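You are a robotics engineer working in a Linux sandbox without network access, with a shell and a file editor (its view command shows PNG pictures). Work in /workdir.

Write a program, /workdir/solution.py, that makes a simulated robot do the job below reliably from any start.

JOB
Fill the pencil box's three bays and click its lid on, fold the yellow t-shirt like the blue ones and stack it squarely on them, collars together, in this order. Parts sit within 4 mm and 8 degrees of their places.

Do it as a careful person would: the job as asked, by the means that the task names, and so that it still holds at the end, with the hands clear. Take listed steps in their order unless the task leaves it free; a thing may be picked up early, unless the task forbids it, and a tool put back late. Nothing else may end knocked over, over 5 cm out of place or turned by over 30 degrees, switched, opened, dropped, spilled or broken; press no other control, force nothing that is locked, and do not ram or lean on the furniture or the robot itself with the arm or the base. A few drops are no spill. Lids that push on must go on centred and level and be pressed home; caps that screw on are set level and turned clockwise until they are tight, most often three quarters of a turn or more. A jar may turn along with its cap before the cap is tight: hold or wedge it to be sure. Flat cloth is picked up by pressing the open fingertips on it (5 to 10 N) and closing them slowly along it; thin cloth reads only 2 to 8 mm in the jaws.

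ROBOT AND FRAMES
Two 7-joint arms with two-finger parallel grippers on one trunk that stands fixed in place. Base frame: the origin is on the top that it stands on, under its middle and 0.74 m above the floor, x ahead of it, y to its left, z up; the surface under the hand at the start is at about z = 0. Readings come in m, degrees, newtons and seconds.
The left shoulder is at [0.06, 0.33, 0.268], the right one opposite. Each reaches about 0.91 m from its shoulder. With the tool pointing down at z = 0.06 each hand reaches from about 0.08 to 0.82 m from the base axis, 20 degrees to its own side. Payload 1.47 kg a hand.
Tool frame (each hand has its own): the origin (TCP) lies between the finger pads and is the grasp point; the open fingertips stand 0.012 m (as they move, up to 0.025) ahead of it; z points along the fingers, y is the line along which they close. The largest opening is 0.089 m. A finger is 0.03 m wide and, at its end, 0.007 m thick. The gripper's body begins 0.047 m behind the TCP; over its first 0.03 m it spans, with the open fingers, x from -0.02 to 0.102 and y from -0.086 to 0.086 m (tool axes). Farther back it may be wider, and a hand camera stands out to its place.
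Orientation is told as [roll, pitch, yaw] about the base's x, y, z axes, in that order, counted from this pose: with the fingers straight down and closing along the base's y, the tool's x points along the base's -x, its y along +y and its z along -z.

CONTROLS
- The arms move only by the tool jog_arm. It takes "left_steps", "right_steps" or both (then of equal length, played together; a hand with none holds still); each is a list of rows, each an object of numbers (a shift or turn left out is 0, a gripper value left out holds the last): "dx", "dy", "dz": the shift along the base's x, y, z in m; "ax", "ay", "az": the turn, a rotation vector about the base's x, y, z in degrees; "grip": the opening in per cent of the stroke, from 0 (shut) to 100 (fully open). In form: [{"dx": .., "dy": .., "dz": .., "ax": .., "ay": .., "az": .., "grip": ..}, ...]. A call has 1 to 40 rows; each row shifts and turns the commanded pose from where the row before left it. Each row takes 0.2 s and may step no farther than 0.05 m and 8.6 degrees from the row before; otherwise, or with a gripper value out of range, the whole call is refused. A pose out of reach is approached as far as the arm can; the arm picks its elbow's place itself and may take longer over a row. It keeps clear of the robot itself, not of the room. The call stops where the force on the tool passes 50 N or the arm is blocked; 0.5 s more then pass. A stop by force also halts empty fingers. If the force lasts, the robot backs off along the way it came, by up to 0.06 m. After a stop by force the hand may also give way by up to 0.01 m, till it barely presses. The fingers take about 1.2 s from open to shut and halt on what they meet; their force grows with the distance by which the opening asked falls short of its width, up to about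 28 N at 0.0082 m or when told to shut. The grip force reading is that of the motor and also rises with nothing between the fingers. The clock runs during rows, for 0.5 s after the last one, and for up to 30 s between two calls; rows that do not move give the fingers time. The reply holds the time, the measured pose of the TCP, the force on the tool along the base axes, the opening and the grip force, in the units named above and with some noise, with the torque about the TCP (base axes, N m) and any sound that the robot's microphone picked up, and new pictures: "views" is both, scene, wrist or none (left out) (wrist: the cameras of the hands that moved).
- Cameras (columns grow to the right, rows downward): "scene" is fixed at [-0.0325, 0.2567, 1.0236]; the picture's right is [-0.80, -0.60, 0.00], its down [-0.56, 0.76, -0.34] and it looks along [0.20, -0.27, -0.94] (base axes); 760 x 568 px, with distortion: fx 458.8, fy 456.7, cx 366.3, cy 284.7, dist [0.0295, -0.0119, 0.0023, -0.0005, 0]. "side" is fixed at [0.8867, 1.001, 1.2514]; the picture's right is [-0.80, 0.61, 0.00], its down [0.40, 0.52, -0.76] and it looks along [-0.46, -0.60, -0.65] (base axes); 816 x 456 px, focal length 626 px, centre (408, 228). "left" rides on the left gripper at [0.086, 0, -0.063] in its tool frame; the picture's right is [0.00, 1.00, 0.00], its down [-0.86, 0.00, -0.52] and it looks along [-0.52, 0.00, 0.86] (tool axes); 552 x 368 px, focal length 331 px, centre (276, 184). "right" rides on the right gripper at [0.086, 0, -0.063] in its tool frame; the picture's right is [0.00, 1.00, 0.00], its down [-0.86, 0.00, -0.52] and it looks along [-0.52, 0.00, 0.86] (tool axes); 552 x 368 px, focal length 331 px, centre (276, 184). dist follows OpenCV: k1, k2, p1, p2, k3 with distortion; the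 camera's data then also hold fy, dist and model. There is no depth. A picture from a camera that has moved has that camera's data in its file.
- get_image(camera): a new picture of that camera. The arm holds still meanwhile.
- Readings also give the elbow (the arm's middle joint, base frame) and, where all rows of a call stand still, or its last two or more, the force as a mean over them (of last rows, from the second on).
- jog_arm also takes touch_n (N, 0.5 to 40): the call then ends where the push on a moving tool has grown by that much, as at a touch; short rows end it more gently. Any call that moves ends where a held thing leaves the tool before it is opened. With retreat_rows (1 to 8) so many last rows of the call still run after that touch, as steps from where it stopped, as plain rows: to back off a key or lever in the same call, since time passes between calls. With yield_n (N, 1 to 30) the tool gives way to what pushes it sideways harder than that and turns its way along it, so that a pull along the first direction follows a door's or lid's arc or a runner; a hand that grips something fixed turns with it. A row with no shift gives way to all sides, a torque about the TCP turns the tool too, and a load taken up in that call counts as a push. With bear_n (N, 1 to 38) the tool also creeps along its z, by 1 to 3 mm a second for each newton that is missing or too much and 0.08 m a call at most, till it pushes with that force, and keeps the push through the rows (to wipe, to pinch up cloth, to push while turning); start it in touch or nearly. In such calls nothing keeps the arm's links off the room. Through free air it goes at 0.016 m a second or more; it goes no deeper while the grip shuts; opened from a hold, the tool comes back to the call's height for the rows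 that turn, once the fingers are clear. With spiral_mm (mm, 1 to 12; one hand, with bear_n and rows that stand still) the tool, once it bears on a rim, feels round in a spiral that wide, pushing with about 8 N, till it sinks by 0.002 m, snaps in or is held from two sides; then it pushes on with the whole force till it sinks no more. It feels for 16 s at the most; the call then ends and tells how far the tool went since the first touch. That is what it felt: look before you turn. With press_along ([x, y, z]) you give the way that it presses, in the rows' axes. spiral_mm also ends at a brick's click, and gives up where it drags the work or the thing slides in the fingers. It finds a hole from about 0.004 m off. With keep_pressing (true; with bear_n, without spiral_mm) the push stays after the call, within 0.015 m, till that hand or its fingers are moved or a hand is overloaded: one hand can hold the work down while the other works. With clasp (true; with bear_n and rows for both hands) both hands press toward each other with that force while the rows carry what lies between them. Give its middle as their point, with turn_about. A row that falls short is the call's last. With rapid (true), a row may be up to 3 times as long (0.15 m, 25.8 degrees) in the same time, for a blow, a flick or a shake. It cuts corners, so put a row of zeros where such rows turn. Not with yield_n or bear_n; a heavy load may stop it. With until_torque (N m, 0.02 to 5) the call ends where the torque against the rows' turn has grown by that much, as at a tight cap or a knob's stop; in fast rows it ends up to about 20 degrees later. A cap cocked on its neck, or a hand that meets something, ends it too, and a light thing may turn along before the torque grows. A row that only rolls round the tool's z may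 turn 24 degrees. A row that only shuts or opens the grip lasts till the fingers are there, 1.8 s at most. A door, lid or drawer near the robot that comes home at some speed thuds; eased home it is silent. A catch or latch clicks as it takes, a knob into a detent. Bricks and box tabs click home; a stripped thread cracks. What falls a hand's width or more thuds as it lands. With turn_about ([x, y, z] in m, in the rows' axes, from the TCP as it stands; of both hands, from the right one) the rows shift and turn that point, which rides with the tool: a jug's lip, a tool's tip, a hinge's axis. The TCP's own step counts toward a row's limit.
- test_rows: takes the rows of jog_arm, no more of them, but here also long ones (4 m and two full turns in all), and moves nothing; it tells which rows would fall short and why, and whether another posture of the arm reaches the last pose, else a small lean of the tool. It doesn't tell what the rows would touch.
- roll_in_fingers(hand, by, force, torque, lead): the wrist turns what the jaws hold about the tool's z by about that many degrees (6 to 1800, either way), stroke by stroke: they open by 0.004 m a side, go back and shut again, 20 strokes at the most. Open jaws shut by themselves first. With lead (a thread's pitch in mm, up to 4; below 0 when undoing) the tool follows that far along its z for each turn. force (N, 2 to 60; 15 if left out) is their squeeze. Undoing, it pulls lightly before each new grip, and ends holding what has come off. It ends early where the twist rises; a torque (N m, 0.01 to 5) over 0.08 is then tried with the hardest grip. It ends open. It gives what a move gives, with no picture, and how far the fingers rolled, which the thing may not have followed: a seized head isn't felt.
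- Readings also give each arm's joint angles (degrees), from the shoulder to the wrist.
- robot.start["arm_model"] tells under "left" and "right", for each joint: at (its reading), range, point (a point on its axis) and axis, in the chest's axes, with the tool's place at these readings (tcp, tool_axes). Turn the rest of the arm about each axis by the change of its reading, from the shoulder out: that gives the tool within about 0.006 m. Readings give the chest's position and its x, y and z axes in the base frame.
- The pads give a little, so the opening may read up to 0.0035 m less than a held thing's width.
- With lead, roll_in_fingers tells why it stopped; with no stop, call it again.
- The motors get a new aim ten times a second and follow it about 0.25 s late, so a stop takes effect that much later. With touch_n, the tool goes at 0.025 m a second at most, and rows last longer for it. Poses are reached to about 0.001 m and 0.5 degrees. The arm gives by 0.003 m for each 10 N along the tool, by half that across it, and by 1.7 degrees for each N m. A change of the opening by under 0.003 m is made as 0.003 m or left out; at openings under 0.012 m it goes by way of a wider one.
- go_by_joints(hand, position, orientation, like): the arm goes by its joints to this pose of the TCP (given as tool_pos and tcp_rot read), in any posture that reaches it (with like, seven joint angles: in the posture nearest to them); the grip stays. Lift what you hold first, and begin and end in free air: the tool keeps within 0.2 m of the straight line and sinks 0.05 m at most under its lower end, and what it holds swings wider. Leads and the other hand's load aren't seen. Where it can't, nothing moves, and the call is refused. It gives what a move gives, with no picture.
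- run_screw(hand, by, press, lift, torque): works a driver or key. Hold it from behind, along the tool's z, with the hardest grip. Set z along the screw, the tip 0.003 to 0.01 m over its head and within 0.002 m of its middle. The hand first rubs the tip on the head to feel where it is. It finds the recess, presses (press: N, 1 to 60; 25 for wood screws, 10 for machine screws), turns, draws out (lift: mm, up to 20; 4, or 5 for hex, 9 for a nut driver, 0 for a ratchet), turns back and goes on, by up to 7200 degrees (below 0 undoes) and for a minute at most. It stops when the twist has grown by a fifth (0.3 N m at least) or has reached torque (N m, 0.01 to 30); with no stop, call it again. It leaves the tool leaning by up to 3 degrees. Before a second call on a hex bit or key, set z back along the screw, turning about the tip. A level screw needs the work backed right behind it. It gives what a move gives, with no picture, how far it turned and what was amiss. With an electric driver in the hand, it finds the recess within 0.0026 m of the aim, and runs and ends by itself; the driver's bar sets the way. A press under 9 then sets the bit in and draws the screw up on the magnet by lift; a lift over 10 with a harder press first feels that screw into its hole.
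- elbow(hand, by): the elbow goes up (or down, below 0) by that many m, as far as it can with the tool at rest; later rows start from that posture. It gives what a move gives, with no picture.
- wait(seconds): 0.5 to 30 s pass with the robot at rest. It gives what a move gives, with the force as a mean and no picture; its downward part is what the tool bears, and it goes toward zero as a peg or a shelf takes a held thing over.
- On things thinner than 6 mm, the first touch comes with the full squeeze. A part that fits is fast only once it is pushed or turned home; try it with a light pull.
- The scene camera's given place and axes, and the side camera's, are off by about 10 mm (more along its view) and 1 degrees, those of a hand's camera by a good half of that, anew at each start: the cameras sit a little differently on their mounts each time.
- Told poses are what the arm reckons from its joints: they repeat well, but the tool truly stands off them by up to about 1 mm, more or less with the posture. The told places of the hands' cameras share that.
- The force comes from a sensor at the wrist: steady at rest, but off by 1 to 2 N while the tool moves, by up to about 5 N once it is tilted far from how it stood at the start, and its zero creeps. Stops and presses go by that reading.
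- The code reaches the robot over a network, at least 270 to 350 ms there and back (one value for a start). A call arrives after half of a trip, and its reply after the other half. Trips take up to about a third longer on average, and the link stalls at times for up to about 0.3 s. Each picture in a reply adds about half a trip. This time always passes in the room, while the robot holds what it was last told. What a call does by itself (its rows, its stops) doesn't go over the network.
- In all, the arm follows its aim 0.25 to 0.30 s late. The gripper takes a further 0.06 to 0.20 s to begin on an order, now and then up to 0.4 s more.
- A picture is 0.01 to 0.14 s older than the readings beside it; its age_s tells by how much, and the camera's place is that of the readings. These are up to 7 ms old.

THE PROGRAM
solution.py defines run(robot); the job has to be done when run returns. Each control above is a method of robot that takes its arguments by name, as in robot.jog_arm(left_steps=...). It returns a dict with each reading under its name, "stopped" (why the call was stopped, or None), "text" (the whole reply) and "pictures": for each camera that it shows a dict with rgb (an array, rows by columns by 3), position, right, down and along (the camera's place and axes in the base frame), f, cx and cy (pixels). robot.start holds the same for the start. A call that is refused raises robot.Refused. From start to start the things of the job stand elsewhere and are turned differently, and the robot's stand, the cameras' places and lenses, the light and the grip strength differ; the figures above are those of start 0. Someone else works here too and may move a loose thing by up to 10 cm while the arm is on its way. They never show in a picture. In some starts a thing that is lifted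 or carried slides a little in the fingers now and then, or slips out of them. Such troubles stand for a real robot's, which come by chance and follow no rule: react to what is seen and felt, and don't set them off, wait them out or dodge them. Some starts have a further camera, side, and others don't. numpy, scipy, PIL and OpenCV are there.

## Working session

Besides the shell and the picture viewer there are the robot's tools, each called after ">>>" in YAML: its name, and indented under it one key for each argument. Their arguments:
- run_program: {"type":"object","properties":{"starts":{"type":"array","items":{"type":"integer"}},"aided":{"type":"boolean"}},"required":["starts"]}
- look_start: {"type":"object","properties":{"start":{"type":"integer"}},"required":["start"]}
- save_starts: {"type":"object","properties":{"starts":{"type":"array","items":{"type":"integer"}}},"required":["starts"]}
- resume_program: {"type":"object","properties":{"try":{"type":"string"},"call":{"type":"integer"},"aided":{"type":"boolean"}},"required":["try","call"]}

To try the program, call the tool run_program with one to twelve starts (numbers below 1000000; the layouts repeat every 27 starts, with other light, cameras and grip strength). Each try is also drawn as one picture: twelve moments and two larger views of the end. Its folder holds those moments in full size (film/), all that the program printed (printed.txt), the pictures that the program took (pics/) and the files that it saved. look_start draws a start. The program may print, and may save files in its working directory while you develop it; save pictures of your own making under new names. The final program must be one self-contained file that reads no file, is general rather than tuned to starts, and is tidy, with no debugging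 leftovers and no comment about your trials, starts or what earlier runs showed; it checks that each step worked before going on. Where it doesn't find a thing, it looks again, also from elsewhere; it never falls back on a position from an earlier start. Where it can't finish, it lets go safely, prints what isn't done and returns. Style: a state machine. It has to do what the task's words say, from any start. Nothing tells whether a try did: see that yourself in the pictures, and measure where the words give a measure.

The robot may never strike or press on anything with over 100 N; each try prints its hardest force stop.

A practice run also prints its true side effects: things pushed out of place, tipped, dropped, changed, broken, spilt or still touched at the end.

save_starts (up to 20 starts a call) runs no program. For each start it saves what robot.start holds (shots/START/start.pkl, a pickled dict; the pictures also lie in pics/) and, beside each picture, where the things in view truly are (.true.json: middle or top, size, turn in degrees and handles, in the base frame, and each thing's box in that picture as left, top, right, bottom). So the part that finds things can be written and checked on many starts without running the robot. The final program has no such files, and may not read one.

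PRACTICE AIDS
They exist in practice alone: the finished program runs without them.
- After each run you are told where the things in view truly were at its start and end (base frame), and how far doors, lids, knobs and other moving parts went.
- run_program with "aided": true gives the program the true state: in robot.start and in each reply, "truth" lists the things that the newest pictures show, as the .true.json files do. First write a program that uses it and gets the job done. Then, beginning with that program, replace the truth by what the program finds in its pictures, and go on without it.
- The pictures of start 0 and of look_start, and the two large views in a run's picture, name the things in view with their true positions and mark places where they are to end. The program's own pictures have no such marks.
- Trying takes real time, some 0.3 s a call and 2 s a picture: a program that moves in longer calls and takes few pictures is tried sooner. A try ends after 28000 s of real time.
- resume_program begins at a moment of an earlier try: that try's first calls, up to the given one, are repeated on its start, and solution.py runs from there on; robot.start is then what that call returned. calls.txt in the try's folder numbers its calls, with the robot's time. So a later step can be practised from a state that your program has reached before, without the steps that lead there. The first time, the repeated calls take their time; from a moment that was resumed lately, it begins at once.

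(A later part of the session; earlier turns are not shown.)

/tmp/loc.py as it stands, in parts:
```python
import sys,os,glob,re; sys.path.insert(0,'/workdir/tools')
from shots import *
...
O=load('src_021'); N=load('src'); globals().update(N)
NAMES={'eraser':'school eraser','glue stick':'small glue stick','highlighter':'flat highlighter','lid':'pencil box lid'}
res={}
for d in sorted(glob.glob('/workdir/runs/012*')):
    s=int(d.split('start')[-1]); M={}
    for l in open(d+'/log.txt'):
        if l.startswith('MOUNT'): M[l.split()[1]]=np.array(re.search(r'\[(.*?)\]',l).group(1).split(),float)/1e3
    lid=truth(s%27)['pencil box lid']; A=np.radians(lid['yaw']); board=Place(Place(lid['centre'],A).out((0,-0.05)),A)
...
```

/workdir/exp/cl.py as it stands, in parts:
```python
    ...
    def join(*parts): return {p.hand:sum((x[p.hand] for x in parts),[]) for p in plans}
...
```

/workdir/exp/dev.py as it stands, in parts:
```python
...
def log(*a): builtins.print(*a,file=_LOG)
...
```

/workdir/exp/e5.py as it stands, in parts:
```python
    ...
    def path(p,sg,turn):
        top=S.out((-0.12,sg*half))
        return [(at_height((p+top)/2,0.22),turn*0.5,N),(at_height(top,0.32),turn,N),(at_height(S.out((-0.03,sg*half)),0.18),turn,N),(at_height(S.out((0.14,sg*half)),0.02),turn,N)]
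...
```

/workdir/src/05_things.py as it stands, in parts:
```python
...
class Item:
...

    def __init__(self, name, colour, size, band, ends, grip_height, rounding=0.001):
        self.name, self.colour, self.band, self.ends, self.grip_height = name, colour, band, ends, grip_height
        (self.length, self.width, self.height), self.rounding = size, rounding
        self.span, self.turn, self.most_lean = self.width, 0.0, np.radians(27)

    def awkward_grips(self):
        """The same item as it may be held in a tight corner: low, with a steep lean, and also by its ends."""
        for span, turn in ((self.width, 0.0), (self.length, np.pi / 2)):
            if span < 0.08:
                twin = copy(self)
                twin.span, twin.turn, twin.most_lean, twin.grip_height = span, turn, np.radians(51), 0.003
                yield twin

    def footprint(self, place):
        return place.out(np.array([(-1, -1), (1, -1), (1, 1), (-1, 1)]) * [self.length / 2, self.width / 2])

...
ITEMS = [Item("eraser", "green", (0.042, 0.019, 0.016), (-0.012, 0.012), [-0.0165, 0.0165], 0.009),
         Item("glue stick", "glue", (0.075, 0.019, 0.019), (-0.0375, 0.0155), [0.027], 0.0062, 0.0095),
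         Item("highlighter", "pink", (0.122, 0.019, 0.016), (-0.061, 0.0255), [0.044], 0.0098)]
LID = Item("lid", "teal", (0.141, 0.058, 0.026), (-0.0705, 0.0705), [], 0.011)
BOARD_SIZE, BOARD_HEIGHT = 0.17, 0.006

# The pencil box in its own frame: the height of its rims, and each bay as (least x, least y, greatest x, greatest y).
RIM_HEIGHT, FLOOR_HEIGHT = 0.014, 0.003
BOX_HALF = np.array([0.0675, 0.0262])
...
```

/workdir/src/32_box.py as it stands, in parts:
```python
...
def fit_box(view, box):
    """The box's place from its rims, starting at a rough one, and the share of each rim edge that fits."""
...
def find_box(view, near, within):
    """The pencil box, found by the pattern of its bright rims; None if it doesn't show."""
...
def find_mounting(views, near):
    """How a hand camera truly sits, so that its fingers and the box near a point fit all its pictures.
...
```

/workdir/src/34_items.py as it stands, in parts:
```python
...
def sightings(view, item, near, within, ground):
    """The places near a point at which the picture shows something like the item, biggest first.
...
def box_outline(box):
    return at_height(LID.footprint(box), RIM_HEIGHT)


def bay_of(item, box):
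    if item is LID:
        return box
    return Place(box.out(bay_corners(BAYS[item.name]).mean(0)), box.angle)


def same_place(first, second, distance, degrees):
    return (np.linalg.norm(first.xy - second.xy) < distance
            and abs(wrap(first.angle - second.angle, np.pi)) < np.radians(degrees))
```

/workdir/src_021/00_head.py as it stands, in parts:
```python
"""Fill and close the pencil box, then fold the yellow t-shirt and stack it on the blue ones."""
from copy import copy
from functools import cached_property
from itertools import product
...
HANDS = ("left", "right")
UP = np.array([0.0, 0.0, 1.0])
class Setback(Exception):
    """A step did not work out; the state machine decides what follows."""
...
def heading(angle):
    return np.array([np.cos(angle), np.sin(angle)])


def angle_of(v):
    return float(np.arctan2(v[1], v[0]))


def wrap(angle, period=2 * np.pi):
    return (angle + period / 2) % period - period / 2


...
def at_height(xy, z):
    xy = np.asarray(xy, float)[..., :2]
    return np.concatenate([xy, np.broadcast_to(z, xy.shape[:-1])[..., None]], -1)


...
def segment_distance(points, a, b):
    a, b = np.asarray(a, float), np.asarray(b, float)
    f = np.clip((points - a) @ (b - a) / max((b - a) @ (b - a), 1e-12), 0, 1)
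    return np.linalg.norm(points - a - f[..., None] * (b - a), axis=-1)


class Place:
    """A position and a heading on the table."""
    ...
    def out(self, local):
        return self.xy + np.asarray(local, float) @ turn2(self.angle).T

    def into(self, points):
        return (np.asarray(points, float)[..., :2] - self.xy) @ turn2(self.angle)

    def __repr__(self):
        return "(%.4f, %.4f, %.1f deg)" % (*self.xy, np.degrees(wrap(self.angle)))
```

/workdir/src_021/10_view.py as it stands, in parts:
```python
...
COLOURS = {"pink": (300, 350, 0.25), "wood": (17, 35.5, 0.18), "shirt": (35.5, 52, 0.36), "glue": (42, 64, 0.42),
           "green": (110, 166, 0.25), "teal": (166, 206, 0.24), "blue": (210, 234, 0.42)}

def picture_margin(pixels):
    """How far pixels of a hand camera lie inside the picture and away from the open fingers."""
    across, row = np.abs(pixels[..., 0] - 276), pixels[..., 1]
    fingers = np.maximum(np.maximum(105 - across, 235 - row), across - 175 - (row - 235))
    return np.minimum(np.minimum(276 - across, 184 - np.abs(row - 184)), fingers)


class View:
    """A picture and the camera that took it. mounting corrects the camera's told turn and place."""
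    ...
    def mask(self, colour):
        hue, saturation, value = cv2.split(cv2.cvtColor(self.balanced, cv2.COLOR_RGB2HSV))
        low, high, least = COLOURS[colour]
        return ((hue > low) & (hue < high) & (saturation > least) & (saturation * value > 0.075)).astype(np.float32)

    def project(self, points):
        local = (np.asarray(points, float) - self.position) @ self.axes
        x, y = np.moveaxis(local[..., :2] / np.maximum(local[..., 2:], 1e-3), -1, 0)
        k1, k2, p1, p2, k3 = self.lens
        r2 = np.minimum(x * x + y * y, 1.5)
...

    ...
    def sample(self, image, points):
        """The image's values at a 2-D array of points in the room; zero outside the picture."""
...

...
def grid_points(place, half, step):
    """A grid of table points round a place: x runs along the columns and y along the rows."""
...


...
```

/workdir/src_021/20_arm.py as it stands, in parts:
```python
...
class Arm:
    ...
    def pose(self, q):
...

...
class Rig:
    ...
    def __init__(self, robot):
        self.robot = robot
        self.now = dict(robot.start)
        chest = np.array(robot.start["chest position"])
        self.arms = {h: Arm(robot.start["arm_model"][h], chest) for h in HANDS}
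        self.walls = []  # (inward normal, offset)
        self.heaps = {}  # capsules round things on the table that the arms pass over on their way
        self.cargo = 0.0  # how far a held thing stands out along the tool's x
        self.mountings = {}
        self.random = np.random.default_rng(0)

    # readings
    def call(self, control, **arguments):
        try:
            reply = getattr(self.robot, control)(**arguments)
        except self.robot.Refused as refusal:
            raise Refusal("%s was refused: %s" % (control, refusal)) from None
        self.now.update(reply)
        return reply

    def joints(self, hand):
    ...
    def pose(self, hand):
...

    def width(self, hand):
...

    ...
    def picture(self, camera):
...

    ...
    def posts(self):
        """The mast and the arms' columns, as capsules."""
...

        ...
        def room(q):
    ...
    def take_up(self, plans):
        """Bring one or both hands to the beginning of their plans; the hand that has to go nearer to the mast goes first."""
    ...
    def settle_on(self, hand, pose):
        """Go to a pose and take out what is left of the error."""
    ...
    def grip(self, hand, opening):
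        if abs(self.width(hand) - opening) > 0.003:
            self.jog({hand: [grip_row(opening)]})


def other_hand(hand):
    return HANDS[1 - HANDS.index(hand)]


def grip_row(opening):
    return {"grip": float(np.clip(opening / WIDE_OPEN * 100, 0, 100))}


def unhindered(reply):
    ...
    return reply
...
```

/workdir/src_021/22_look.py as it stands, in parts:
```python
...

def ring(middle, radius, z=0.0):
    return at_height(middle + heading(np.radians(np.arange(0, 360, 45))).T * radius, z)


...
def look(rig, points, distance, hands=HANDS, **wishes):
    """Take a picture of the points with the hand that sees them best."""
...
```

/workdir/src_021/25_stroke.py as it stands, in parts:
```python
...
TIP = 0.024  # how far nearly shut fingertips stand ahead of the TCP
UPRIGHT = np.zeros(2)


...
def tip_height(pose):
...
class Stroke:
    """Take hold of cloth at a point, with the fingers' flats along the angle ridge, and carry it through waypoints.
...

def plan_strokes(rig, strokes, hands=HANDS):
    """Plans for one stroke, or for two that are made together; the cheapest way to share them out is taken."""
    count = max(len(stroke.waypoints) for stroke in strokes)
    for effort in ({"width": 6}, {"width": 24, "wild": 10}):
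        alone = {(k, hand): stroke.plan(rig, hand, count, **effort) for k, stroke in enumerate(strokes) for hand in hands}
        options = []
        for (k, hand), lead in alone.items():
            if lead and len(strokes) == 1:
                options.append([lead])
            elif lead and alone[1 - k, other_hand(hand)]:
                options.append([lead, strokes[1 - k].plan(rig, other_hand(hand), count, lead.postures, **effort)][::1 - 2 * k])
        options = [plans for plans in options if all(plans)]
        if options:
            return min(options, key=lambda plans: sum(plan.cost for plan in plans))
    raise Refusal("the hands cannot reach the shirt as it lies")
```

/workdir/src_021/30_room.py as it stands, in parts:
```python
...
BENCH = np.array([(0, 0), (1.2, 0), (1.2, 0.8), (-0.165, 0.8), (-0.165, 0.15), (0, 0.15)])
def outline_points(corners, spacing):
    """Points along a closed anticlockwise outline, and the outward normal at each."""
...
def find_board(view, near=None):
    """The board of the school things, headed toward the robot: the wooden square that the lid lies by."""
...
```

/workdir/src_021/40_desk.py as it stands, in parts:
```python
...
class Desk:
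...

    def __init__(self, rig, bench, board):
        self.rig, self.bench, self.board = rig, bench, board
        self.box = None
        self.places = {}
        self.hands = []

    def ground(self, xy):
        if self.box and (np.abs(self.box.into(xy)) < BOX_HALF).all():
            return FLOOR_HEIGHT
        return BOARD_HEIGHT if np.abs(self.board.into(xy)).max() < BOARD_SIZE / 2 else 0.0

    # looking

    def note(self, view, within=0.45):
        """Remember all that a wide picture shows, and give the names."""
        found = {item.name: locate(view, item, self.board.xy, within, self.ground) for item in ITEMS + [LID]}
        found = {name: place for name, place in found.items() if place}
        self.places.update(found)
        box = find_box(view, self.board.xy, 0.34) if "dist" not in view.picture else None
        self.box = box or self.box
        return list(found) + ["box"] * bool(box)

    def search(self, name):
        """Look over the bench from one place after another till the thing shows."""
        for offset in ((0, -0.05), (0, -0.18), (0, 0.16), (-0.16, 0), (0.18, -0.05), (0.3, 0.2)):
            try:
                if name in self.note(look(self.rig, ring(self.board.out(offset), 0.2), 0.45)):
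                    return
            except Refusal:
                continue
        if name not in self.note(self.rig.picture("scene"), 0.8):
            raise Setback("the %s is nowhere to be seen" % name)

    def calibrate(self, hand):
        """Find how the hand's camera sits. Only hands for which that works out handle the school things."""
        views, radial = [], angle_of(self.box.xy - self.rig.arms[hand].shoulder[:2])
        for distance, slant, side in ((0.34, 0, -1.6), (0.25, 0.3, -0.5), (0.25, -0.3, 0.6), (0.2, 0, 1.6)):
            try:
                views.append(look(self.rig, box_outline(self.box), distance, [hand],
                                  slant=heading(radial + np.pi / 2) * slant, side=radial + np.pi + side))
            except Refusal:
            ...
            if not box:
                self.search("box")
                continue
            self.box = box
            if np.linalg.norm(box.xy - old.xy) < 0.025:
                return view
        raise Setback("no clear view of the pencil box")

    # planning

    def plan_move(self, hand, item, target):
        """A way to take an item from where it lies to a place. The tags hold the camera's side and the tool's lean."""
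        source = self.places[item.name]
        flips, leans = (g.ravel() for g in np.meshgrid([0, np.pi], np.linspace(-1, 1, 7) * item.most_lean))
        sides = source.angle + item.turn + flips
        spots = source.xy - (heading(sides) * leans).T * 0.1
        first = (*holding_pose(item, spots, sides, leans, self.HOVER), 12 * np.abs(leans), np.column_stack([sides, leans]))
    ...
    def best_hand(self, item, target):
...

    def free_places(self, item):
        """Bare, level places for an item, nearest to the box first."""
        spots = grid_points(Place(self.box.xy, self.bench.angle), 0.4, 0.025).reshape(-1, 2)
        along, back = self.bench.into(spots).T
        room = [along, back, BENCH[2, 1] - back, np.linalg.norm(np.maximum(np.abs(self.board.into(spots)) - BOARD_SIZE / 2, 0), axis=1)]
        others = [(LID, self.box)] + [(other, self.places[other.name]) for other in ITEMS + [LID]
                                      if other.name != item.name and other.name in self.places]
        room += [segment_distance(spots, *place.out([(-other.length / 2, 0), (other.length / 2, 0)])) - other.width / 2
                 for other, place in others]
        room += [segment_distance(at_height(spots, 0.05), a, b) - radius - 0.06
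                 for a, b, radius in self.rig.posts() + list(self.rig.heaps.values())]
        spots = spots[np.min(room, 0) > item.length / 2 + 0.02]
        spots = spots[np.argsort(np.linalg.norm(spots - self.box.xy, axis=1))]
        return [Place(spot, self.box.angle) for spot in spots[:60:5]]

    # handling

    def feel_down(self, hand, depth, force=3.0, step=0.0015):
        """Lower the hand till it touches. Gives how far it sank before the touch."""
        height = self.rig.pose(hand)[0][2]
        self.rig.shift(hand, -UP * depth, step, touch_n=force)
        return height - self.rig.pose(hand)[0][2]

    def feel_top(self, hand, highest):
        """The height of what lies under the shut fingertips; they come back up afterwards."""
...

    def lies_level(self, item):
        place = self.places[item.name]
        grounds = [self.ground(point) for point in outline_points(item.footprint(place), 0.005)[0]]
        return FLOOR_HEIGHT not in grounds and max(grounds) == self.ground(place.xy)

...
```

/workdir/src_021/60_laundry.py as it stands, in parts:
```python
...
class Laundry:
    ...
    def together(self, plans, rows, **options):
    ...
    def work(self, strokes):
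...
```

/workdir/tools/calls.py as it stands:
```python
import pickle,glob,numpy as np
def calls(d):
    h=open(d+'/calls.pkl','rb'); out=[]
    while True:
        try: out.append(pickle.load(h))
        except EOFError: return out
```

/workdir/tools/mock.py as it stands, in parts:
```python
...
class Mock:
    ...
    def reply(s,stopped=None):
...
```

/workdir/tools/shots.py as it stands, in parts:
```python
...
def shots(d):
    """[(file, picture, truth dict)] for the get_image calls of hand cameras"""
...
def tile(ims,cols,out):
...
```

View /workdir/view/a.png

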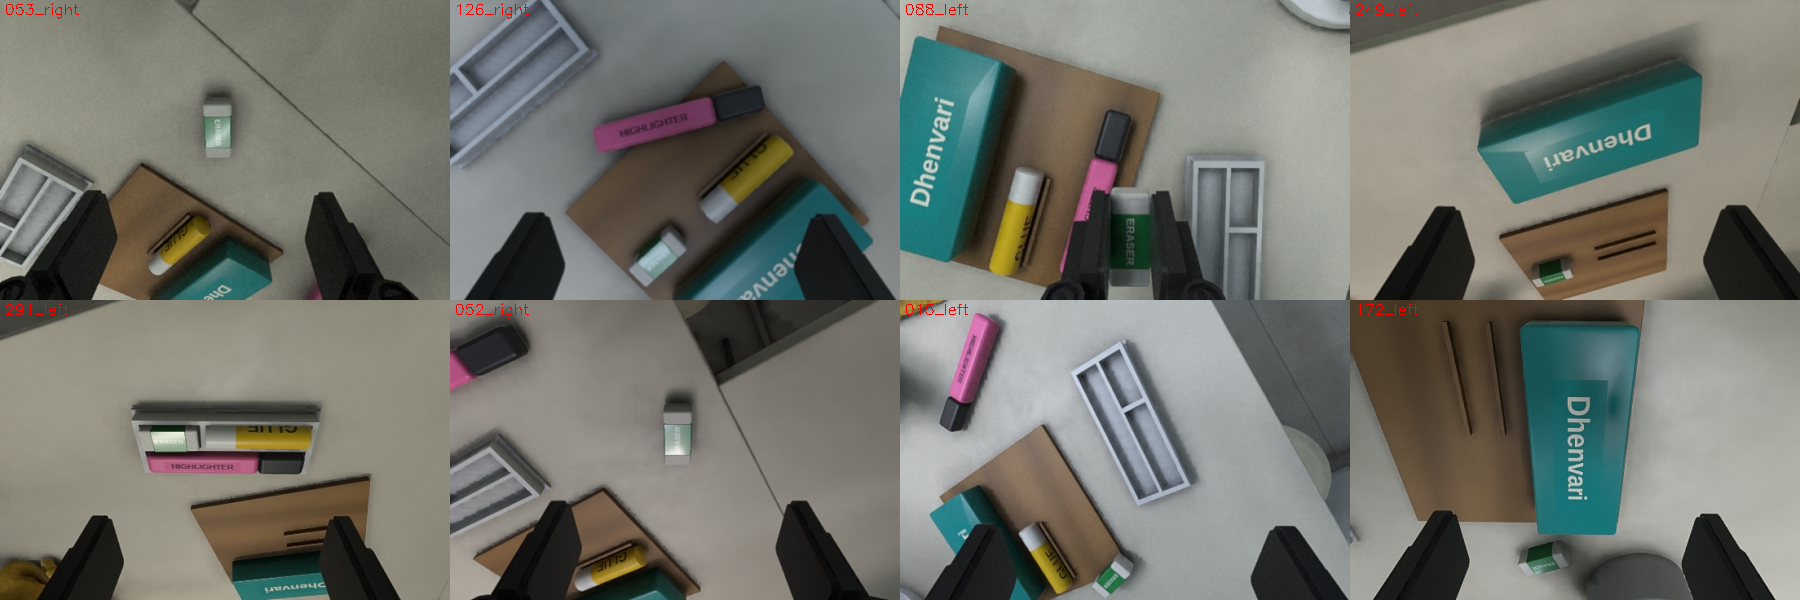

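```bash
cd /workdir && sed -i 's/"green": (110, 166, 0.25)/"green": (110, 166, 0.09)/' src/10_view.py && python3 /tmp/loc.py | grep eraser; cat > /tmp/bx.py <<'E'
import sys,os,glob,re; sys.path.insert(0,'/workdir/tools')
from shots import *
G={}; exec(''.join(open(f).read() for f in sorted(glob.glob(f'/workdir/src_021/[0-3]*.py'))),G); globals().update(G)
for d in sorted(glob.glob('/workdir/runs/012*')):
    s=int(d.split('start')[-1]); M={}
    for l in open(d+'/log.txt'):
        if l.startswith('MOUNT'): M[l.split()[1]]=np.array(re.search(r'\[(.*?)\]',l).group(1).split(),float)/1e3
    for f,p,T in shots(d):
        h='left' if 'left' in f else 'right'; v=View(p,M[h]); t=T.get('pencil box'); hl=T.get('flat highlighter'); lid=T.get('pencil box lid')
        if not t or not hl or np.linalg.norm(np.subtract(hl['centre'],t['centre']))>0.016: continue
        if lid and (lid['centre'][2]>0.025 or np.linalg.norm(np.subtract(lid['centre'],t['centre']))<0.03): continue
        if v.position[2]<0.19: continue
        P=Place(t['centre'],np.radians(t['yaw']))
        if picture_margin(v.project(box_outline(P))).min()<0: continue
        b=find_box(v,P.xy,0.04); print(f[-26:],'z %.2f'%v.position[2],b and P.into(b.xy).round(4),b and round(np.degrees(wrap(b.angle-P.angle)),1),'%.2f'%find_box.info[0],find_box.info[1].round(1))
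E
python3 /tmp/bx.py
```

```text
s/012_start27/pics/053_right.png eraser look [nan nan nan] [nan nan nan]
s/012_start27/pics/064_right.png eraser look [nan nan nan] [nan nan nan]
s/012_start27/pics/078_right.png eraser look [nan nan nan] [nan nan nan]
ns/012_start33/pics/015_left.png eraser look [nan nan nan] [nan nan nan]
s/012_start42/pics/052_right.png eraser look [nan nan nan] [nan nan nan]
s/012_start42/pics/066_right.png eraser look [nan nan nan] [nan nan nan]
s/012_start42/pics/079_right.png eraser look [nan nan nan] [nan nan nan]
s/012_start45/pics/099_right.png eraser hover [nan nan nan] [-3.8  1.1  0. ]
ns/012_start45/pics/249_left.png eraser hover [nan nan nan] [nan nan nan]
ns/012_start50/pics/172_left.png eraser hover [  3.4   1.4 -10.5] [  3.3   1.4 -10.5]
s/012_start51/pics/126_right.png eraser look [nan nan nan] [nan nan nan]
('eraser', 'bay') 4 fail [0 0] mean [-0.2  0.4 -0.6 -0.2  0.4 -0.6] sd [1.  0.8 0.5 0.5 0.9 0.5]
('eraser', 'hover') 24 fail [13  1] mean [ 0.7 -0.1 -1.2 -0.1  0.2 -0.5] sd [4.5 1.3 3.  1.7 1.3 2.2]
('eraser', 'look') 50 fail [8 8] mean [ 0.2  0.1  0.  -0.1  0.   0. ] sd [1.7 0.9 0.5 1.1 0.9 0.5]
_start26/pics/201_left.png z 0.22 [-0.0005  0.0009] 0.5 0.42 [1.  1.  1.  1.  0.8 0.  0.9 1.  0.8 0.1 1.  0.3]
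_start26/pics/204_left.png z 0.22 [-0.0004  0.0009] 0.5 0.43 [1.  1.  1.  1.  0.8 0.  1.  1.  0.8 0.1 1.  0.3]
_start26/pics/234_left.png z 0.22 None None 0.30 [1.  1.  1.  1.  0.9 0.  0.6 1.  0.7 0.  1.  1. ]
_start26/pics/237_left.png z 0.51 None None 0.37 [0.6 0.  0.3 0.4 0.9 1.  0.8 0.  0.3 0.  0.7 0.8]
_start26/pics/240_left.png z 0.51 [0.     0.0005] -179.7 0.39 [0.9 1.  0.8 0.2 1.  1.  1.  0.  0.8 0.  1.  1. ]
_start26/pics/243_left.png z 0.22 None None 0.30 [0.5 0.  0.  0.1 0.6 0.9 0.5 0.1 0.6 0.1 0.  0.7]
_start26/pics/247_left.png z 0.51 None None 0.38 [0.7 0.  0.2 0.4 0.9 1.  0.9 0.  0.5 0.  0.5 0.8]
_start26/pics/250_left.png z 0.51 [-0.0002  0.0002] 0.2 0.39 [1.  1.  0.8 1.  0.8 0.2 0.7 0.2 0.9 0.2 1.  1. ]
_start26/pics/253_left.png z 0.22 None None 0.29 [0.4 0.  0.  0.3 0.7 0.  0.5 0.  0.7 0.1 0.  0.3]
_start26/pics/256_left.png z 0.51 None None 0.37 [0.6 0.8 0.4 0.8 0.  0.2 1.  0.4 0.  0.2 1.  1. ]
_start26/pics/259_left.png z 0.51 [-0.0002  0.    ] 0.2 0.38 [1.  1.  0.8 1.  0.8 0.2 0.8 0.4 0.9 0.  1.  1. ]
_start26/pics/263_left.png z 0.22 None None 0.30 [0.7 0.3 0.7 0.  0.2 1.  1.  0.  0.4 0.  0.5 0. ]
_start26/pics/266_left.png z 0.51 None None 0.38 [0.6 0.8 0.4 0.6 0.  0.2 1.  0.4 0.  0.4 1.  1. ]
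_start26/pics/269_left.png z 0.51 [-0.0004  0.0005] 0.1 0.40 [1.  1.  0.9 1.  0.8 0.2 0.7 0.2 1.  0.2 1.  1. ]
_start26/pics/272_left.png z 0.22 None None 0.31 [0.7 0.3 0.8 0.  0.3 1.  1.  0.  0.5 0.  0.5 0. ]
_start26/pics/275_left.png z 0.51 None None 0.38 [0.6 0.8 0.4 0.6 0.  0.2 1.  0.4 0.  0.4 1.  0.8]
_start26/pics/279_left.png z 0.51 [-0.0001  0.0003] -179.8 0.37 [0.9 1.  0.9 0.2 1.  1.  1.  0.  0.9 0.  0.9 1. ]
_start26/pics/282_left.png z 0.22 None None 0.29 [0.2 0.4 0.3 0.5 0.4 0.1 0.4 0.  0.  0.  0.4 0. ]
_start26/pics/285_left.png z 0.51 None None 0.38 [0.6 1.  0.2 0.8 0.  0.4 1.  0.4 0.  0.2 1.  0.8]
_start26/pics/288_left.png z 0.51 [-0.0001  0.0003] 0.1 0.36 [0.9 1.  0.7 1.  0.8 0.2 0.7 0.2 0.9 0.  1.  1. ]
_start27/pics/178_left.png z 0.21 [ 0.0004 -0.0008] 0.2 0.59 [1.  1.  1.  1.  1.  1.  1.  1.  0.8 1.  1.  0.3]
_start27/pics/181_left.png z 0.21 [ 0.0006 -0.0005] 0.2 0.60 [1.  1.  1.  1.  1.  1.  1.  1.  0.8 1.  1.  0.1]
_start31/pics/189_left.png z 0.21 [-0.0012  0.0009] 0.3 0.49 [1.  1.  0.7 1.  1.  1.  1.  1.  1.  0.  1.  0.8]
_start31/pics/192_left.png z 0.21 [-0.0014  0.001 ] 0.3 0.50 [1.  1.  0.7 1.  1.  1.  1.  1.  1.  0.1 1.  0.4]
_start39/pics/204_left.png z 0.21 [-0.0007  0.0005] -0.4 0.47 [1.  1.  0.7 1.  1.  1.  1.  1.  0.8 0.9 1.  0.2]
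_start39/pics/207_left.png z 0.21 [-0.0011  0.0008] -0.4 0.45 [1.  1.  0.6 1.  1.  1.  1.  1.  0.6 0.9 1.  0.2]
_start40/pics/179_left.png z 0.21 [-0.0001  0.0015] -0.0 0.51 [1.  1.  0.9 0.4 1.  1.  1.  1.  0.9 0.  1.  0.3]
_start40/pics/182_left.png z 0.21 [0.0002 0.0016] -0.0 0.51 [1.  1.  0.9 0.6 1.  1.  1.  1.  0.8 0.  1.  0.5]
_start42/pics/190_left.png z 0.21 [-0.0001 -0.0002] 0.3 0.53 [1.  1.  1.  1.  1.  1.  1.  1.  0.9 0.1 1.  0.3]
_start42/pics/193_left.png z 0.21 [-0.0001 -0.0003] 0.3 0.54 [1.  1.  1.  1.  1.  1.  1.  1.  0.9 0.1 1.  0.2]
_start44/pics/173_left.png z 0.21 [-0.0011 -0.0005] 0.5 0.51 [1.  1.  0.6 0.3 1.  1.  1.  1.  0.8 0.1 1.  0.2]
_start44/pics/176_left.png z 0.21 [-0.0014 -0.0004] 0.5 0.54 [1.  1.  0.5 0.5 1.  1.  1.  1.  0.8 0.1 1.  0.2]
_start45/pics/191_left.png z 0.20 [0.0009 0.0007] -0.6 0.50 [0.9 1.  0.7 1.  1.  1.  1.  1.  0.8 0.  1.  0.7]
_start45/pics/194_left.png z 0.20 [0.0008 0.0007] -0.6 0.50 [1.  1.  0.6 1.  1.  1.  1.  1.  0.8 0.1 1.  0.7]
_start48/pics/174_left.png z 0.22 [-0.0004 -0.0004] 0.0 0.57 [1.  1.  1.  1.  1.  1.  1.  1.  1.  0.3 1.  0.3]
_start48/pics/177_left.png z 0.22 [-0.0001 -0.0003] 0.0 0.58 [1.  1.  1.  1.  1.  1.  1.  1.  1.  0.2 1.  0.3]
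_start50/pics/160_left.png z 0.21 [ 0.0007 -0.0004] 0.1 0.55 [1.  1.  1.  1.  1.  1.  1.  0.9 0.9 0.  1.  0.5]
_start50/pics/163_left.png z 0.21 [ 0.0007 -0.0005] 0.1 0.54 [1.  1.  1.  1.  1.  1.  1.  1.  0.9 0.1 1.  0.5]
_start51/pics/163_left.png z 0.20 [ 0.0012 -0.0007] -0.1 0.65 [0.9 1.  1.  1.  1.  1.  1.  1.  1.  1.  1.  1. ]
_start51/pics/166_left.png z 0.20 [ 0.0012 -0.0007] -0.1 0.66 [1. 1. 1. 1. 1. 1. 1. 1. 1. 1. 1. 1.]
```

```bash
cd /workdir && cat > /tmp/gl.py <<'E'
import sys,os,glob,re; sys.path.insert(0,'/workdir/tools')
from shots import *
G={}; exec(''.join(open(f).read() for f in sorted(glob.glob(f'/workdir/src/[0-3]*.py'))),G); globals().update(G)
ims=[]
for s,n in((27,'053'),(27,'064'),(42,'052'),(51,'126'),(33,'015'),(45,'099')):
    d=f'/workdir/runs/012_start{s}'; M={}
    for l in open(d+'/log.txt'):
        if l.startswith('MOUNT'): M[l.split()[1]]=np.array(re.search(r'\[(.*?)\]',l).group(1).split(),float)/1e3
    for f,p,T in shots(d):
        if os.path.basename(f)[:3]!=n: continue
        v=View(p,M['left' if 'left' in f else 'right']); t=T['school eraser']; P=Place(t['centre'],np.radians(t['yaw']))
        g=at_height(grid_points(P,0.03,0.00025),t['foot_top_z'][1]); top=at_height(grid_points(P,(0.01,0.007),0.001),t['foot_top_z'][1])
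        print(s,n,v.sample(v.mask('green'),top).mean(),v.sample(cv2.cvtColor(v.balanced,cv2.COLOR_RGB2HSV),top)[::7,::10].round(2).tolist())
        ims+=[v.sample(v.rgb,g)[...,::-1].copy(),np.dstack([(v.sample(v.mask('green'),g)*255).astype(np.uint8)]*3)]
tile(ims,6,'/workdir/view/a.png')
E
rm -f view/a.png; python3 /tmp/gl.py | sed -e 's/\([0-9]\.[0-9][0-9]\)[0-9]*/\1/g'
```

```text
27 053 0.09 [[[156.27, 0.28, 0.93], [174.32, 0.18, 1.12], [194.63, 0.14, 1.36]], [[181.96, 0.12, 1.20], [209.19, 0.12, 1.63], [182.49, 0.14, 1.17]], [[169.91, 0.18, 1.12], [182.52, 0.15, 1.22], [166.38, 0.15, 1.07]]]
27 064 0.10 [[[157.71, 0.27, 0.97], [178.41, 0.15, 1.21], [188.52, 0.15, 1.30]], [[187.61, 0.14, 1.25], [207.52, 0.12, 1.67], [176.07, 0.15, 1.14]], [[178.27, 0.15, 1.21], [170.47, 0.15, 1.13], [162.61, 0.15, 1.03]]]
42 052 0.16 [[[160.75, 0.12, 1.16], [161.80, 0.18, 1.03], [166.69, 0.23, 0.97]], [[219.21, 0.05, 1.78], [183.27, 0.10, 1.26], [191.75, 0.12, 1.29]], [[199.11, 0.05, 1.61], [176.19, 0.11, 1.23], [190.38, 0.17, 1.26]]]
51 126 0.17 [[[192.39, 0.12, 1.42], [194.50, 0.12, 1.47], [192.42, 0.12, 1.5]], [[190.42, 0.10, 1.39], [182.67, 0.11, 1.27], [171.57, 0.14, 1.22]], [[161.25, 0.14, 1.04], [159.92, 0.15, 1.02], [150.24, 0.18, 0.94]]]
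33 015 1.0 [[[144.47, 0.69, 0.61], [144.17, 0.68, 0.63], [144.47, 0.60, 0.61]], [[149.91, 0.23, 0.89], [151.92, 0.30, 0.79], [149.72, 0.28, 0.79]], [[144.52, 0.68, 0.61], [143.71, 0.67, 0.62], [142.91, 0.60, 0.58]]]
45 099 0.95 [[[163.94, 0.10, 0.99], [143.66, 0.61, 0.72], [143.61, 0.60, 0.72]], [[165.83, 0.09, 1.00], [156.67, 0.18, 0.93], [161.86, 0.15, 0.97]], [[161.50, 0.12, 0.93], [142.80, 0.64, 0.68], [140.72, 0.61, 0.67]]]
```

View /workdir/view/a.png

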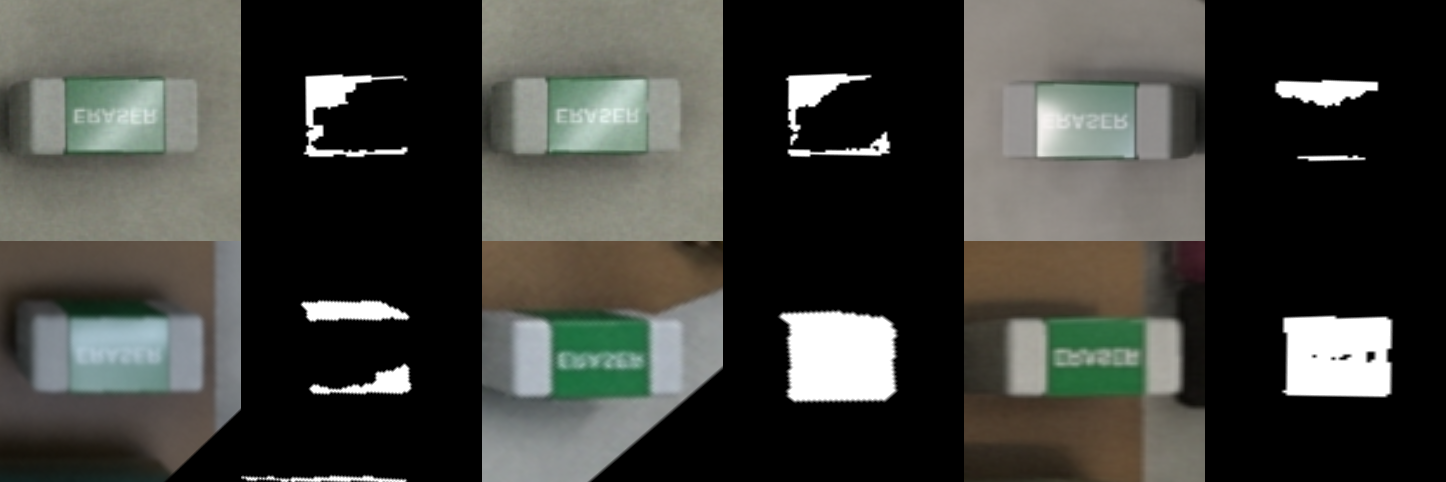

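```bash
cd /workdir && sed -i 's/"green": (110, 166, 0.09)/"green": (110, 166, 0.2)/' src/10_view.py && python3 - <<'E'
p='src/00_head.py'; s=open(p).read()
s=s.replace('from copy import copy\n','from collections import Counter\nfrom copy import copy\n')
s=s[:s.index('\n    def __repr__')]
open(p,'w').write(s)
p='src/05_things.py'; s=open(p).read()
if not s.startswith('\n\n'): s='\n\n'+s.lstrip('\n')
open(p,'w').write(s)
p='src/20_arm.py'; s=open(p).read()
s='\n\n'+s.lstrip('\n')
s=s.replace('''        self.mountings = {}
''','''        self.mountings = {}
        self.heard = ""
''')
s=s.replace('''        self.now.update(reply)
''','''        self.now.update(reply)
        self.heard += str(reply.get("heard") or "")
''')
s=s.replace('''            self.jog({hand: [grip_row(opening)]})

''','''            self.jog({hand: [grip_row(opening)]})

    def lift_off(self):
        """Let go of what lies on the table, and raise the hands that are near it."""
        for hand in HANDS:
            missing = 0.085 - tip_height(self.pose(hand))
            if missing > 0.005:
                self.grip(hand, max(self.width(hand), 0.025))
                self.shift(hand, UP * missing, 0.02)

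''')
open(p,'w').write(s)
p='src/22_look.py'; s=open(p).read()
s=s.replace('''def ring(''','''SLANTS = [(0.0, 0.0), (0.35, 0.1), (-0.15, -0.35)]  # from straight above, and two ways round glare and shadow


def ring(''')
open(p,'w').write(s)
p='src/25_stroke.py'; s=open(p).read()
s=s.replace("def plan_strokes(rig, strokes, hands=HANDS):","def plan_strokes(rig, strokes):").replace("for hand in hands}","for hand in HANDS}")
s+='''

class Action:
    """The making of one stroke, or of two together."""

    def __init__(self, rig, strokes):
        self.rig, self.plans = rig, plan_strokes(rig, strokes)
        self.hands, self.last = [plan.hand for plan in self.plans], len(self.plans[0].poses) - 1

    def jog(self, rows, **options):
        return self.rig.jog({hand: rows for hand in self.hands}, **options)

    def follow(self, indices, step):
        return self.rig.jog(self.rig.rows({plan.hand: [plan.poses[k] for k in indices] for plan in self.plans}, step), most=16)

    def approach(self):
        self.rig.take_up(self.plans)
        return self

    def descend(self, opening, heights):
        """Bring the opened fingers down through these heights over the work."""
        self.jog([grip_row(opening)])
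        ways = {plan.hand: [(plan.poses[1][0] + UP * z, plan.poses[1][1]) for z in heights] for plan in self.plans}
        unhindered(self.rig.jog(self.rig.rows(ways)))

    def shut(self, rows, **options):
        self.jog(rows, **options)
        if min(self.rig.width(hand) for hand in self.hands) < 0.001:
            self.give_back([], 0.04)
            raise Setback("the fingers took no cloth")

    def pinch(self, opening, force=7):
        self.descend(opening, (0.016, 0.006, 0.002))
        self.shut([{}, {}, grip_row(0.0)], bear_n=force, press_along=DOWN)

    def scoop(self, inward):
        """Take a thick edge: one finger stays where it bears on the cloth, and the other one sweeps the edge up to it."""
        self.descend(0.05, (0.03, 0.015, 0.008))
        dx, dy = inward * SCOOP / 3
        self.shut([{}, {}] + [dict(grip_row(opening), dx=dx, dy=dy) for opening in (0.035, 0.02, 0.0)], bear_n=7, press_along=DOWN)

    def carry(self, opening, step=0.048, halts=(), trailing=1):
        """Take the held cloth through the waypoints, resting at some, and open the fingers before the trailing ones.

        If a hand loses its cloth on the way up, or is hindered, the cloth is laid back."""
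        summit = np.argmax([tip_height(pose) for pose in self.plans[0].poses[:-1]])
        first = 2
        for last in [3 + halt for halt in halts] + [self.last - 1 - trailing]:
            leg = range(first, last + 1)
            stopped = self.follow(leg, step)["stopped"]
            if stopped:
                at = min(leg, key=lambda k: np.linalg.norm(self.plans[0].poses[k][0] - self.rig.pose(self.hands[0])[0]))
                if at < summit or "left the tool" not in stopped or len(self.hands) == 1:
                    self.give_back(range(at - 1, 2, -1), opening)
                    raise Setback(stopped)
                self.follow(range(at, last + 1), step)
            first = last + 1
        self.jog([grip_row(opening)])
        self.withdraw(first)

    def give_back(self, indices, opening):
        if max(self.rig.width(hand) for hand in self.hands) > 0.001 and indices:
            self.follow([*indices, 2], 0.035)
        self.jog([grip_row(opening)])
        self.jog([{"dz": 0.025}] * 2)

    def withdraw(self, first):
        for begin in (first, self.last, self.last):
            if not self.follow(range(begin, self.last + 1), 0.03)["stopped"]:
                return

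    def slide(self, force):
        """Bear down on the work and take it along through the waypoints."""
        rows = self.rig.rows({plan.hand: plan.poses[3:-1] for plan in self.plans}, 0.03,
                             {plan.hand: plan.poses[1] for plan in self.plans})
        self.rig.jog({hand: [{}] + rows[hand] for hand in rows}, most=24, bear_n=force, press_along=DOWN)
        self.withdraw(self.last)
'''
s=s.replace('''UPRIGHT = np.zeros(2)
''','''SCOOP = 0.02  # how far a hand moves in while it scoops up an edge
UPRIGHT = np.zeros(2)
DOWN = [0, 0, -1]
''')
s=s.replace('''            self.give_back([], 0.04)
''','''            self.break_off(0.04)
''').replace('''                    self.give_back(range(at - 1, 2, -1), opening)
''','''                    if max(self.rig.width(hand) for hand in self.hands) > 0.001:
                        self.follow(range(max(at - 1, 2), 1, -1), 0.035)
                    self.break_off(opening)
''').replace('''    def give_back(self, indices, opening):
        if max(self.rig.width(hand) for hand in self.hands) > 0.001 and indices:
            self.follow([*indices, 2], 0.035)
''','''    def break_off(self, opening):
''')
open(p,'w').write(s)

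p='src/40_desk.py'; s=open(p).read()
a=s.index('    def __init__'); b=s.index('    # planning')
s=s[:a]+'''    def __init__(self, rig, bench, board):
        self.rig, self.bench, self.board = rig, bench, board
        self.box = None
        self.places = {}
        self.hands = []  # those whose cameras are calibrated
        self.seated = set()
        self.hemmed_in = set()
        self.holding = None

    def ground(self, xy):
        if self.box and (np.abs(self.box.into(xy)) < BOX_HALF).all():
            return FLOOR_HEIGHT
        return BOARD_HEIGHT if np.abs(self.board.into(xy)).max() < BOARD_SIZE / 2 else 0.0

    # looking

    def locate(self, view, item, near, within):
        """The place of an item near a point, or None. Patches of the shirts don't count."""
        for place in sightings(view, item, near, within, self.ground):
            if all(segment_distance(at_height(place.xy, 0.0), a, b) > radius + 0.04 for a, b, radius in self.rig.heaps.values()):
                return place
        return None

    def set_box(self, box):
        """A filled box looks much the same either way round, so it keeps the nearer heading."""
        self.box = Place(box.xy, self.box.angle + wrap(box.angle - self.box.angle, np.pi)) if self.seated else box

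    def note(self, view, within=0.45):
        """Remember the items that a wide picture shows, and give their names."""
        found = {item.name: place for item in ITEMS + [LID] if (place := self.locate(view, item, self.board.xy, within))}
        self.places.update(found)
        return set(found)

    def search(self, names):
        """Look over the bench from one place after another till the named things have shown."""
        missing = set(names)
        for offset in ((0, -0.05), (0, -0.18), (0, 0.16), (-0.16, 0), (0.18, -0.05), (0.3, 0.2)):
            try:
                view = look(self.rig, ring(self.board.out(offset), 0.2), 0.45)
            except Refusal:
                continue
            if offset == (0, -0.05):
                self.board = find_board(view, self.board.xy) or self.board
            if box := find_box(view, self.board.xy, 0.34):
                self.set_box(box)
                missing.discard("pencil box")
            missing -= self.note(view)
            if not missing:
                return
        missing -= self.note(self.rig.picture("scene"), 0.8)
        if missing:
            raise Setback("nowhere to be seen: " + ", ".join(sorted(missing)))

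    def calibrate(self, hand):
        """Find how the hand's camera sits. Only hands for which that works out handle the school things."""
        views, radial = [], angle_of(self.box.xy - self.rig.arms[hand].shoulder[:2])
        for distance, slant, side in ((0.34, 0, -1.6), (0.25, 0.3, -0.5), (0.25, -0.3, 0.6), (0.2, 0, 1.6)):
            try:
                views.append(look(self.rig, box_outline(self.box), distance, [hand],
                                  slant=heading(radial + np.pi / 2) * slant, side=radial + np.pi + side))
            except Refusal:
                continue
        mounting, agreeing = find_mounting(views or [self.rig.picture(hand)], self.box.xy)
        if agreeing >= 3:
            self.rig.mountings[hand] = mounting
            self.hands.append(hand)

    def close_look(self, hand, item):
        old = self.places.pop(item.name)
        for slant in SLANTS:
            view = look(self.rig, at_height(item.footprint(old), item.height), 0.17 + 0.3 * item.length, [hand], slant=slant)
            if place := self.locate(view, item, old.xy, 0.13):
                self.places[item.name] = place
                break
        if not place or np.linalg.norm(place.xy - old.xy) > 0.025:
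            raise Setback("the %s is no longer where it was" % item.name)

    def look_at_box(self, hand, slants=SLANTS):
        old = self.box
        for slant in slants:
            view = look(self.rig, box_outline(old), 0.2, [hand], slant=slant)
            unmoved, shares = fit_box(view, old)
            box = unmoved if self.seated and shares.sum() > 8 else find_box(view, old.xy, 0.04)
            if box and np.linalg.norm(box.xy - old.xy) < 0.03:
                self.set_box(box)
                return view
        self.search(["pencil box"])
        raise Setback("the pencil box is no longer where it was")

    def misplaced(self):
        """The names of the items that looks from above don't show in their bays."""
        unproven = {item.name: item for item in ITEMS}
        for first in range(len(SLANTS)):
            view = self.look_at_box(self.hands[0], SLANTS[first:] + SLANTS[:first])
            places = {name: self.locate(view, item, self.box.xy, 0.1) for name, item in unproven.items()}
            for name, place in places.items():
                self.places[name] = place or self.places[name]
                if place and same_place(place, bay_of(unproven[name], self.box), 0.0035, 7):
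                    del unproven[name]
            if not unproven:
                break
        return set(unproven)

'''+s[b:]
a=s.index('    def free_places'); b=s.index('    # handling')
s=s[:a]+'''    def room(self, item, spots):
        """How far spots lie from the bench's edges and from all that stands on it, but for this item and the board."""
        along, back = self.bench.into(spots).T
        gaps = [along, back, BENCH[2, 1] - back, LID.distance(self.box, spots)]
        gaps += [other.distance(self.places[other.name], spots) for other in ITEMS + [LID]
                 if other.name != item.name and other.name in self.places]
        gaps += [segment_distance(at_height(spots, 0.05), a, b) - radius - 0.06
                 for a, b, radius in self.rig.posts() + list(self.rig.heaps.values())]
        return np.min(gaps, 0)

    def free_places(self, item):
        """Bare, level places for an item, nearest to the box first."""
        spots = grid_points(Place(self.box.xy, self.bench.angle), 0.4, 0.025).reshape(-1, 2)
        off_board = np.linalg.norm(np.maximum(np.abs(self.board.into(spots)) - BOARD_SIZE / 2, 0), axis=1)
        spots = spots[np.minimum(self.room(item, spots), off_board) > item.length / 2 + 0.02]
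        spots = spots[np.argsort(np.linalg.norm(spots - self.box.xy, axis=1))]
        return [Place(spot, self.box.angle) for spot in spots[:60:5]]

'''+s[b:]
a=s.index('    def lies_level')
s=s[:a]+'''    def grounds(self, item):
        return [self.ground(point) for point in outline_points(item.footprint(self.places[item.name]), 0.005)[0]]

    def lies_level(self, item):
        middle = self.ground(self.places[item.name].xy)
        return FLOOR_HEIGHT not in self.grounds(item) + [middle] and max(self.grounds(item)) == middle

    def check_held(self, hand, item):
        if not -0.005 < self.rig.width(hand) - item.span < 0.0035:
            raise Setback("the %s is not properly in the fingers" % item.name)

    def check_unmoved(self, hand, item, tolerance):
        """From just over an item, see that it lies where it did; in glare, some of its colour there has to do."""
        view, place = self.rig.picture(hand), self.places[item.name]
        again = self.locate(view, item, place.xy, 0.13)
        top = at_height(grid_points(place, (item.length / 2, item.width / 2), 0.001), self.ground(place.xy) + item.height)
        self.places[item.name] = again or place
        if not (same_place(again, place, tolerance, 12) if again else view.sample(view.mask(item.colour), top).mean() > 0.06):
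            raise Setback("the %s is no longer where it was" % item.name)

    def pick(self, plan, item, level):
        rig, hand, ground = self.rig, plan.hand, self.ground(self.places[item.name].xy)
        rig.take_up([plan])
        rig.settle_on(hand, plan.poses[0])
        self.check_unmoved(hand, item, 0.006 if level else 0.014)
        bottom = ground if level else max(self.feel_top(hand, item.height + 0.03) - item.height - 0.002, 0)
        rig.grip(hand, item.span + (0.008 if level else 0.012))
        bite = item.height - item.grip_height
        above = plan.poses[1][0] + UP * (bottom + bite + 0.012), plan.poses[1][1]
        rig.settle_on(hand, above)
        if self.feel_down(hand, bite + 0.012, 4.0, 0.003) < 0.01 + (bite if level else bite / 2):
            self.hemmed_in.add(item.name)
            raise Setback("something is in the way of the fingers at the %s" % item.name)
        self.holding = hand
        rig.jog({hand: [grip_row(item.span - 0.001), grip_row(0.0), {}]})
        self.check_held(hand, item)
        unhindered(rig.follow(hand, [above, plan.poses[2]], 0.02))
        unhindered(rig.follow(hand, [plan.poses[3]], 0.035))
        self.check_held(hand, item)

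    def let_go(self, plan, item):
        self.rig.jog({plan.hand: [{"dz": 0.0007}, grip_row(item.span + 0.006), {}]})
        self.holding = None
        self.rig.follow(plan.hand, [plan.poses[-1]], 0.02)

    def set_down(self):
        """Put what a hand still holds on what lies under it."""
        hand, self.holding = self.holding, None
        if hand and self.rig.width(hand) > 0.005:
            self.feel_down(hand, tip_height(self.rig.pose(hand)), 3.0, 0.004)
            self.rig.grip(hand, self.rig.width(hand) + 0.008)

    def pull_free(self, item):
        """With the shut fingertips on an item, draw it away from what it lies against."""
        self.hemmed_in.discard(item.name)
        place = self.places[item.name]
        outline = outline_points(item.footprint(place), 0.01)[0]
        shifts = heading(place.angle + np.radians(np.arange(0, 360, 30))).T * 0.035
        shift = max(shifts, key=lambda way: sum(np.minimum(self.room(item, outline + way * f), 0.03).sum() for f in (0.5, 1)))
        top = self.ground(place.xy) + item.height
        action = Action(self.rig, [Stroke(place.xy, place.angle, [(place.xy + shift, top, 0.0, None)], 1.0, height=top)])
        action.approach().descend(0.0, [0.03])
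        self.feel_down(action.hands[0], 0.034, 2.0, 0.003)
        action.slide(2.5)
        self.places[item.name] = Place(place.xy + shift, place.angle)

    def lay_aside(self, item):
        """Put an item on a bare place, from which it can be taken squarely."""
        for item, target in product([item, *item.awkward_grips()], self.free_places(item)):
            hand = self.best_hand(item, target)
            if hand:
                break
        else:
            self.hemmed_in.add(item.name)
            raise Setback("no hand can take the %s" % item.name)
        self.close_look(hand, item)
        plan = self.plan_move(hand, item, target)
        if not plan:
            raise Setback("no way to move the %s" % item.name)
        self.pick(plan, item, self.lies_level(item))
        unhindered(self.rig.follow(hand, [plan.poses[4]]))
        self.feel_down(hand, 0.046, 3.0, 0.002)
        self.places[item.name] = target
        self.let_go(plan, item)

    def lower_into_box(self, plan, item):
        """Lower the held item past the box's rims, feeling round a little where it catches on them."""
        rig, hand, bay = self.rig, plan.hand, bay_of(item, self.box)
        rig.settle_on(hand, plan.poses[3])
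        box, shares = fit_box(rig.picture(hand), self.box)
        if shares.sum() < 2.5 or not same_place(box, self.box, 0.005, 3):
            return False
        position, axes = plan.poses[5]
        position = position + UP * (RIM_HEIGHT - 0.002)
        unhindered(rig.follow(hand, [plan.poses[4]]))
        rig.settle_on(hand, (position + UP * 0.012, axes))
        if self.feel_down(hand, 0.012) < 0.0105:
            return False
        for offset in ((0, 0), (1.6, 0), (-1.6, 0), (0, 1.2), (0, -1.2), (3.4, 0), (-3.4, 0)):
            rig.settle_on(hand, (position + at_height(bay.out(np.array(offset) / 1000) - bay.xy, 0.0), axes))
            self.check_held(hand, item)
            if self.feel_down(hand, 0.0135, 3.0, 0.001) > 0.0052:
                return True
            rig.shift(hand, UP * (position[2] - rig.pose(hand)[0][2]))
        return False

    def put_on_box(self, item):
        """Take an item to its place in or on the box and let go of it there. Gives the hand, which stays over it.

        An item that can't be taken squarely where it lies is only brought to a better place; that gives None."""
        hand = self.best_hand(item, bay_of(item, self.box))
        if hand:
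            self.close_look(hand, item)
        if item.name in self.hemmed_in:
            return self.pull_free(item)
        if not hand or not self.lies_level(item):
            return self.lay_aside(item)
        self.look_at_box(hand)
        plan = self.plan_move(hand, item, bay_of(item, self.box))
        if not plan:
            return self.lay_aside(item)
        self.pick(plan, item, True)
        if not self.lower_into_box(plan, item):
            self.rig.follow(hand, [plan.poses[k] for k in (6, 3, 2)])
            raise Setback("the %s did not go into its place" % item.name)
        self.places[item.name] = bay_of(item, self.box)
        self.let_go(plan, item)
        return hand

    def press_lid(self, along):
        """Press on the lid with shut fingertips. Gives the height of its top afterwards."""
        rig = self.rig
        action = Action(rig, [Stroke(self.box.out((along, 0)), self.box.angle, [], 1.5, height=CLOSED_HEIGHT)])
        action.approach().descend(0.0, [0.014])
        hand = action.hands[0]
        self.feel_down(hand, 0.02, 3.0, 0.002)
        action.jog([{}] * 10, bear_n=30, press_along=DOWN)
        rig.shift(hand, UP * (CLOSED_HEIGHT + 0.01 - tip_height(rig.pose(hand))))
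        self.feel_down(hand, 0.016, 2.0, 0.001)
        top = tip_height(rig.pose(hand))
        action.withdraw(action.last)
        return top
'''
open(p,'w').write(s)
p='src/05_things.py'; s=open(p).read()
s=s.replace("RIM_HEIGHT, FLOOR_HEIGHT = 0.014, 0.003","RIM_HEIGHT, FLOOR_HEIGHT, CLOSED_HEIGHT = 0.014, 0.003, 0.029")
s=s.replace("its own frame: the height of its rims, and","its own frame: its heights, and")
open(p,'w').write(s)
E
grep -h 'touch' runs/012_start27/log.txt | cut -c1-200 | head -20
```

```text
(no output)
```

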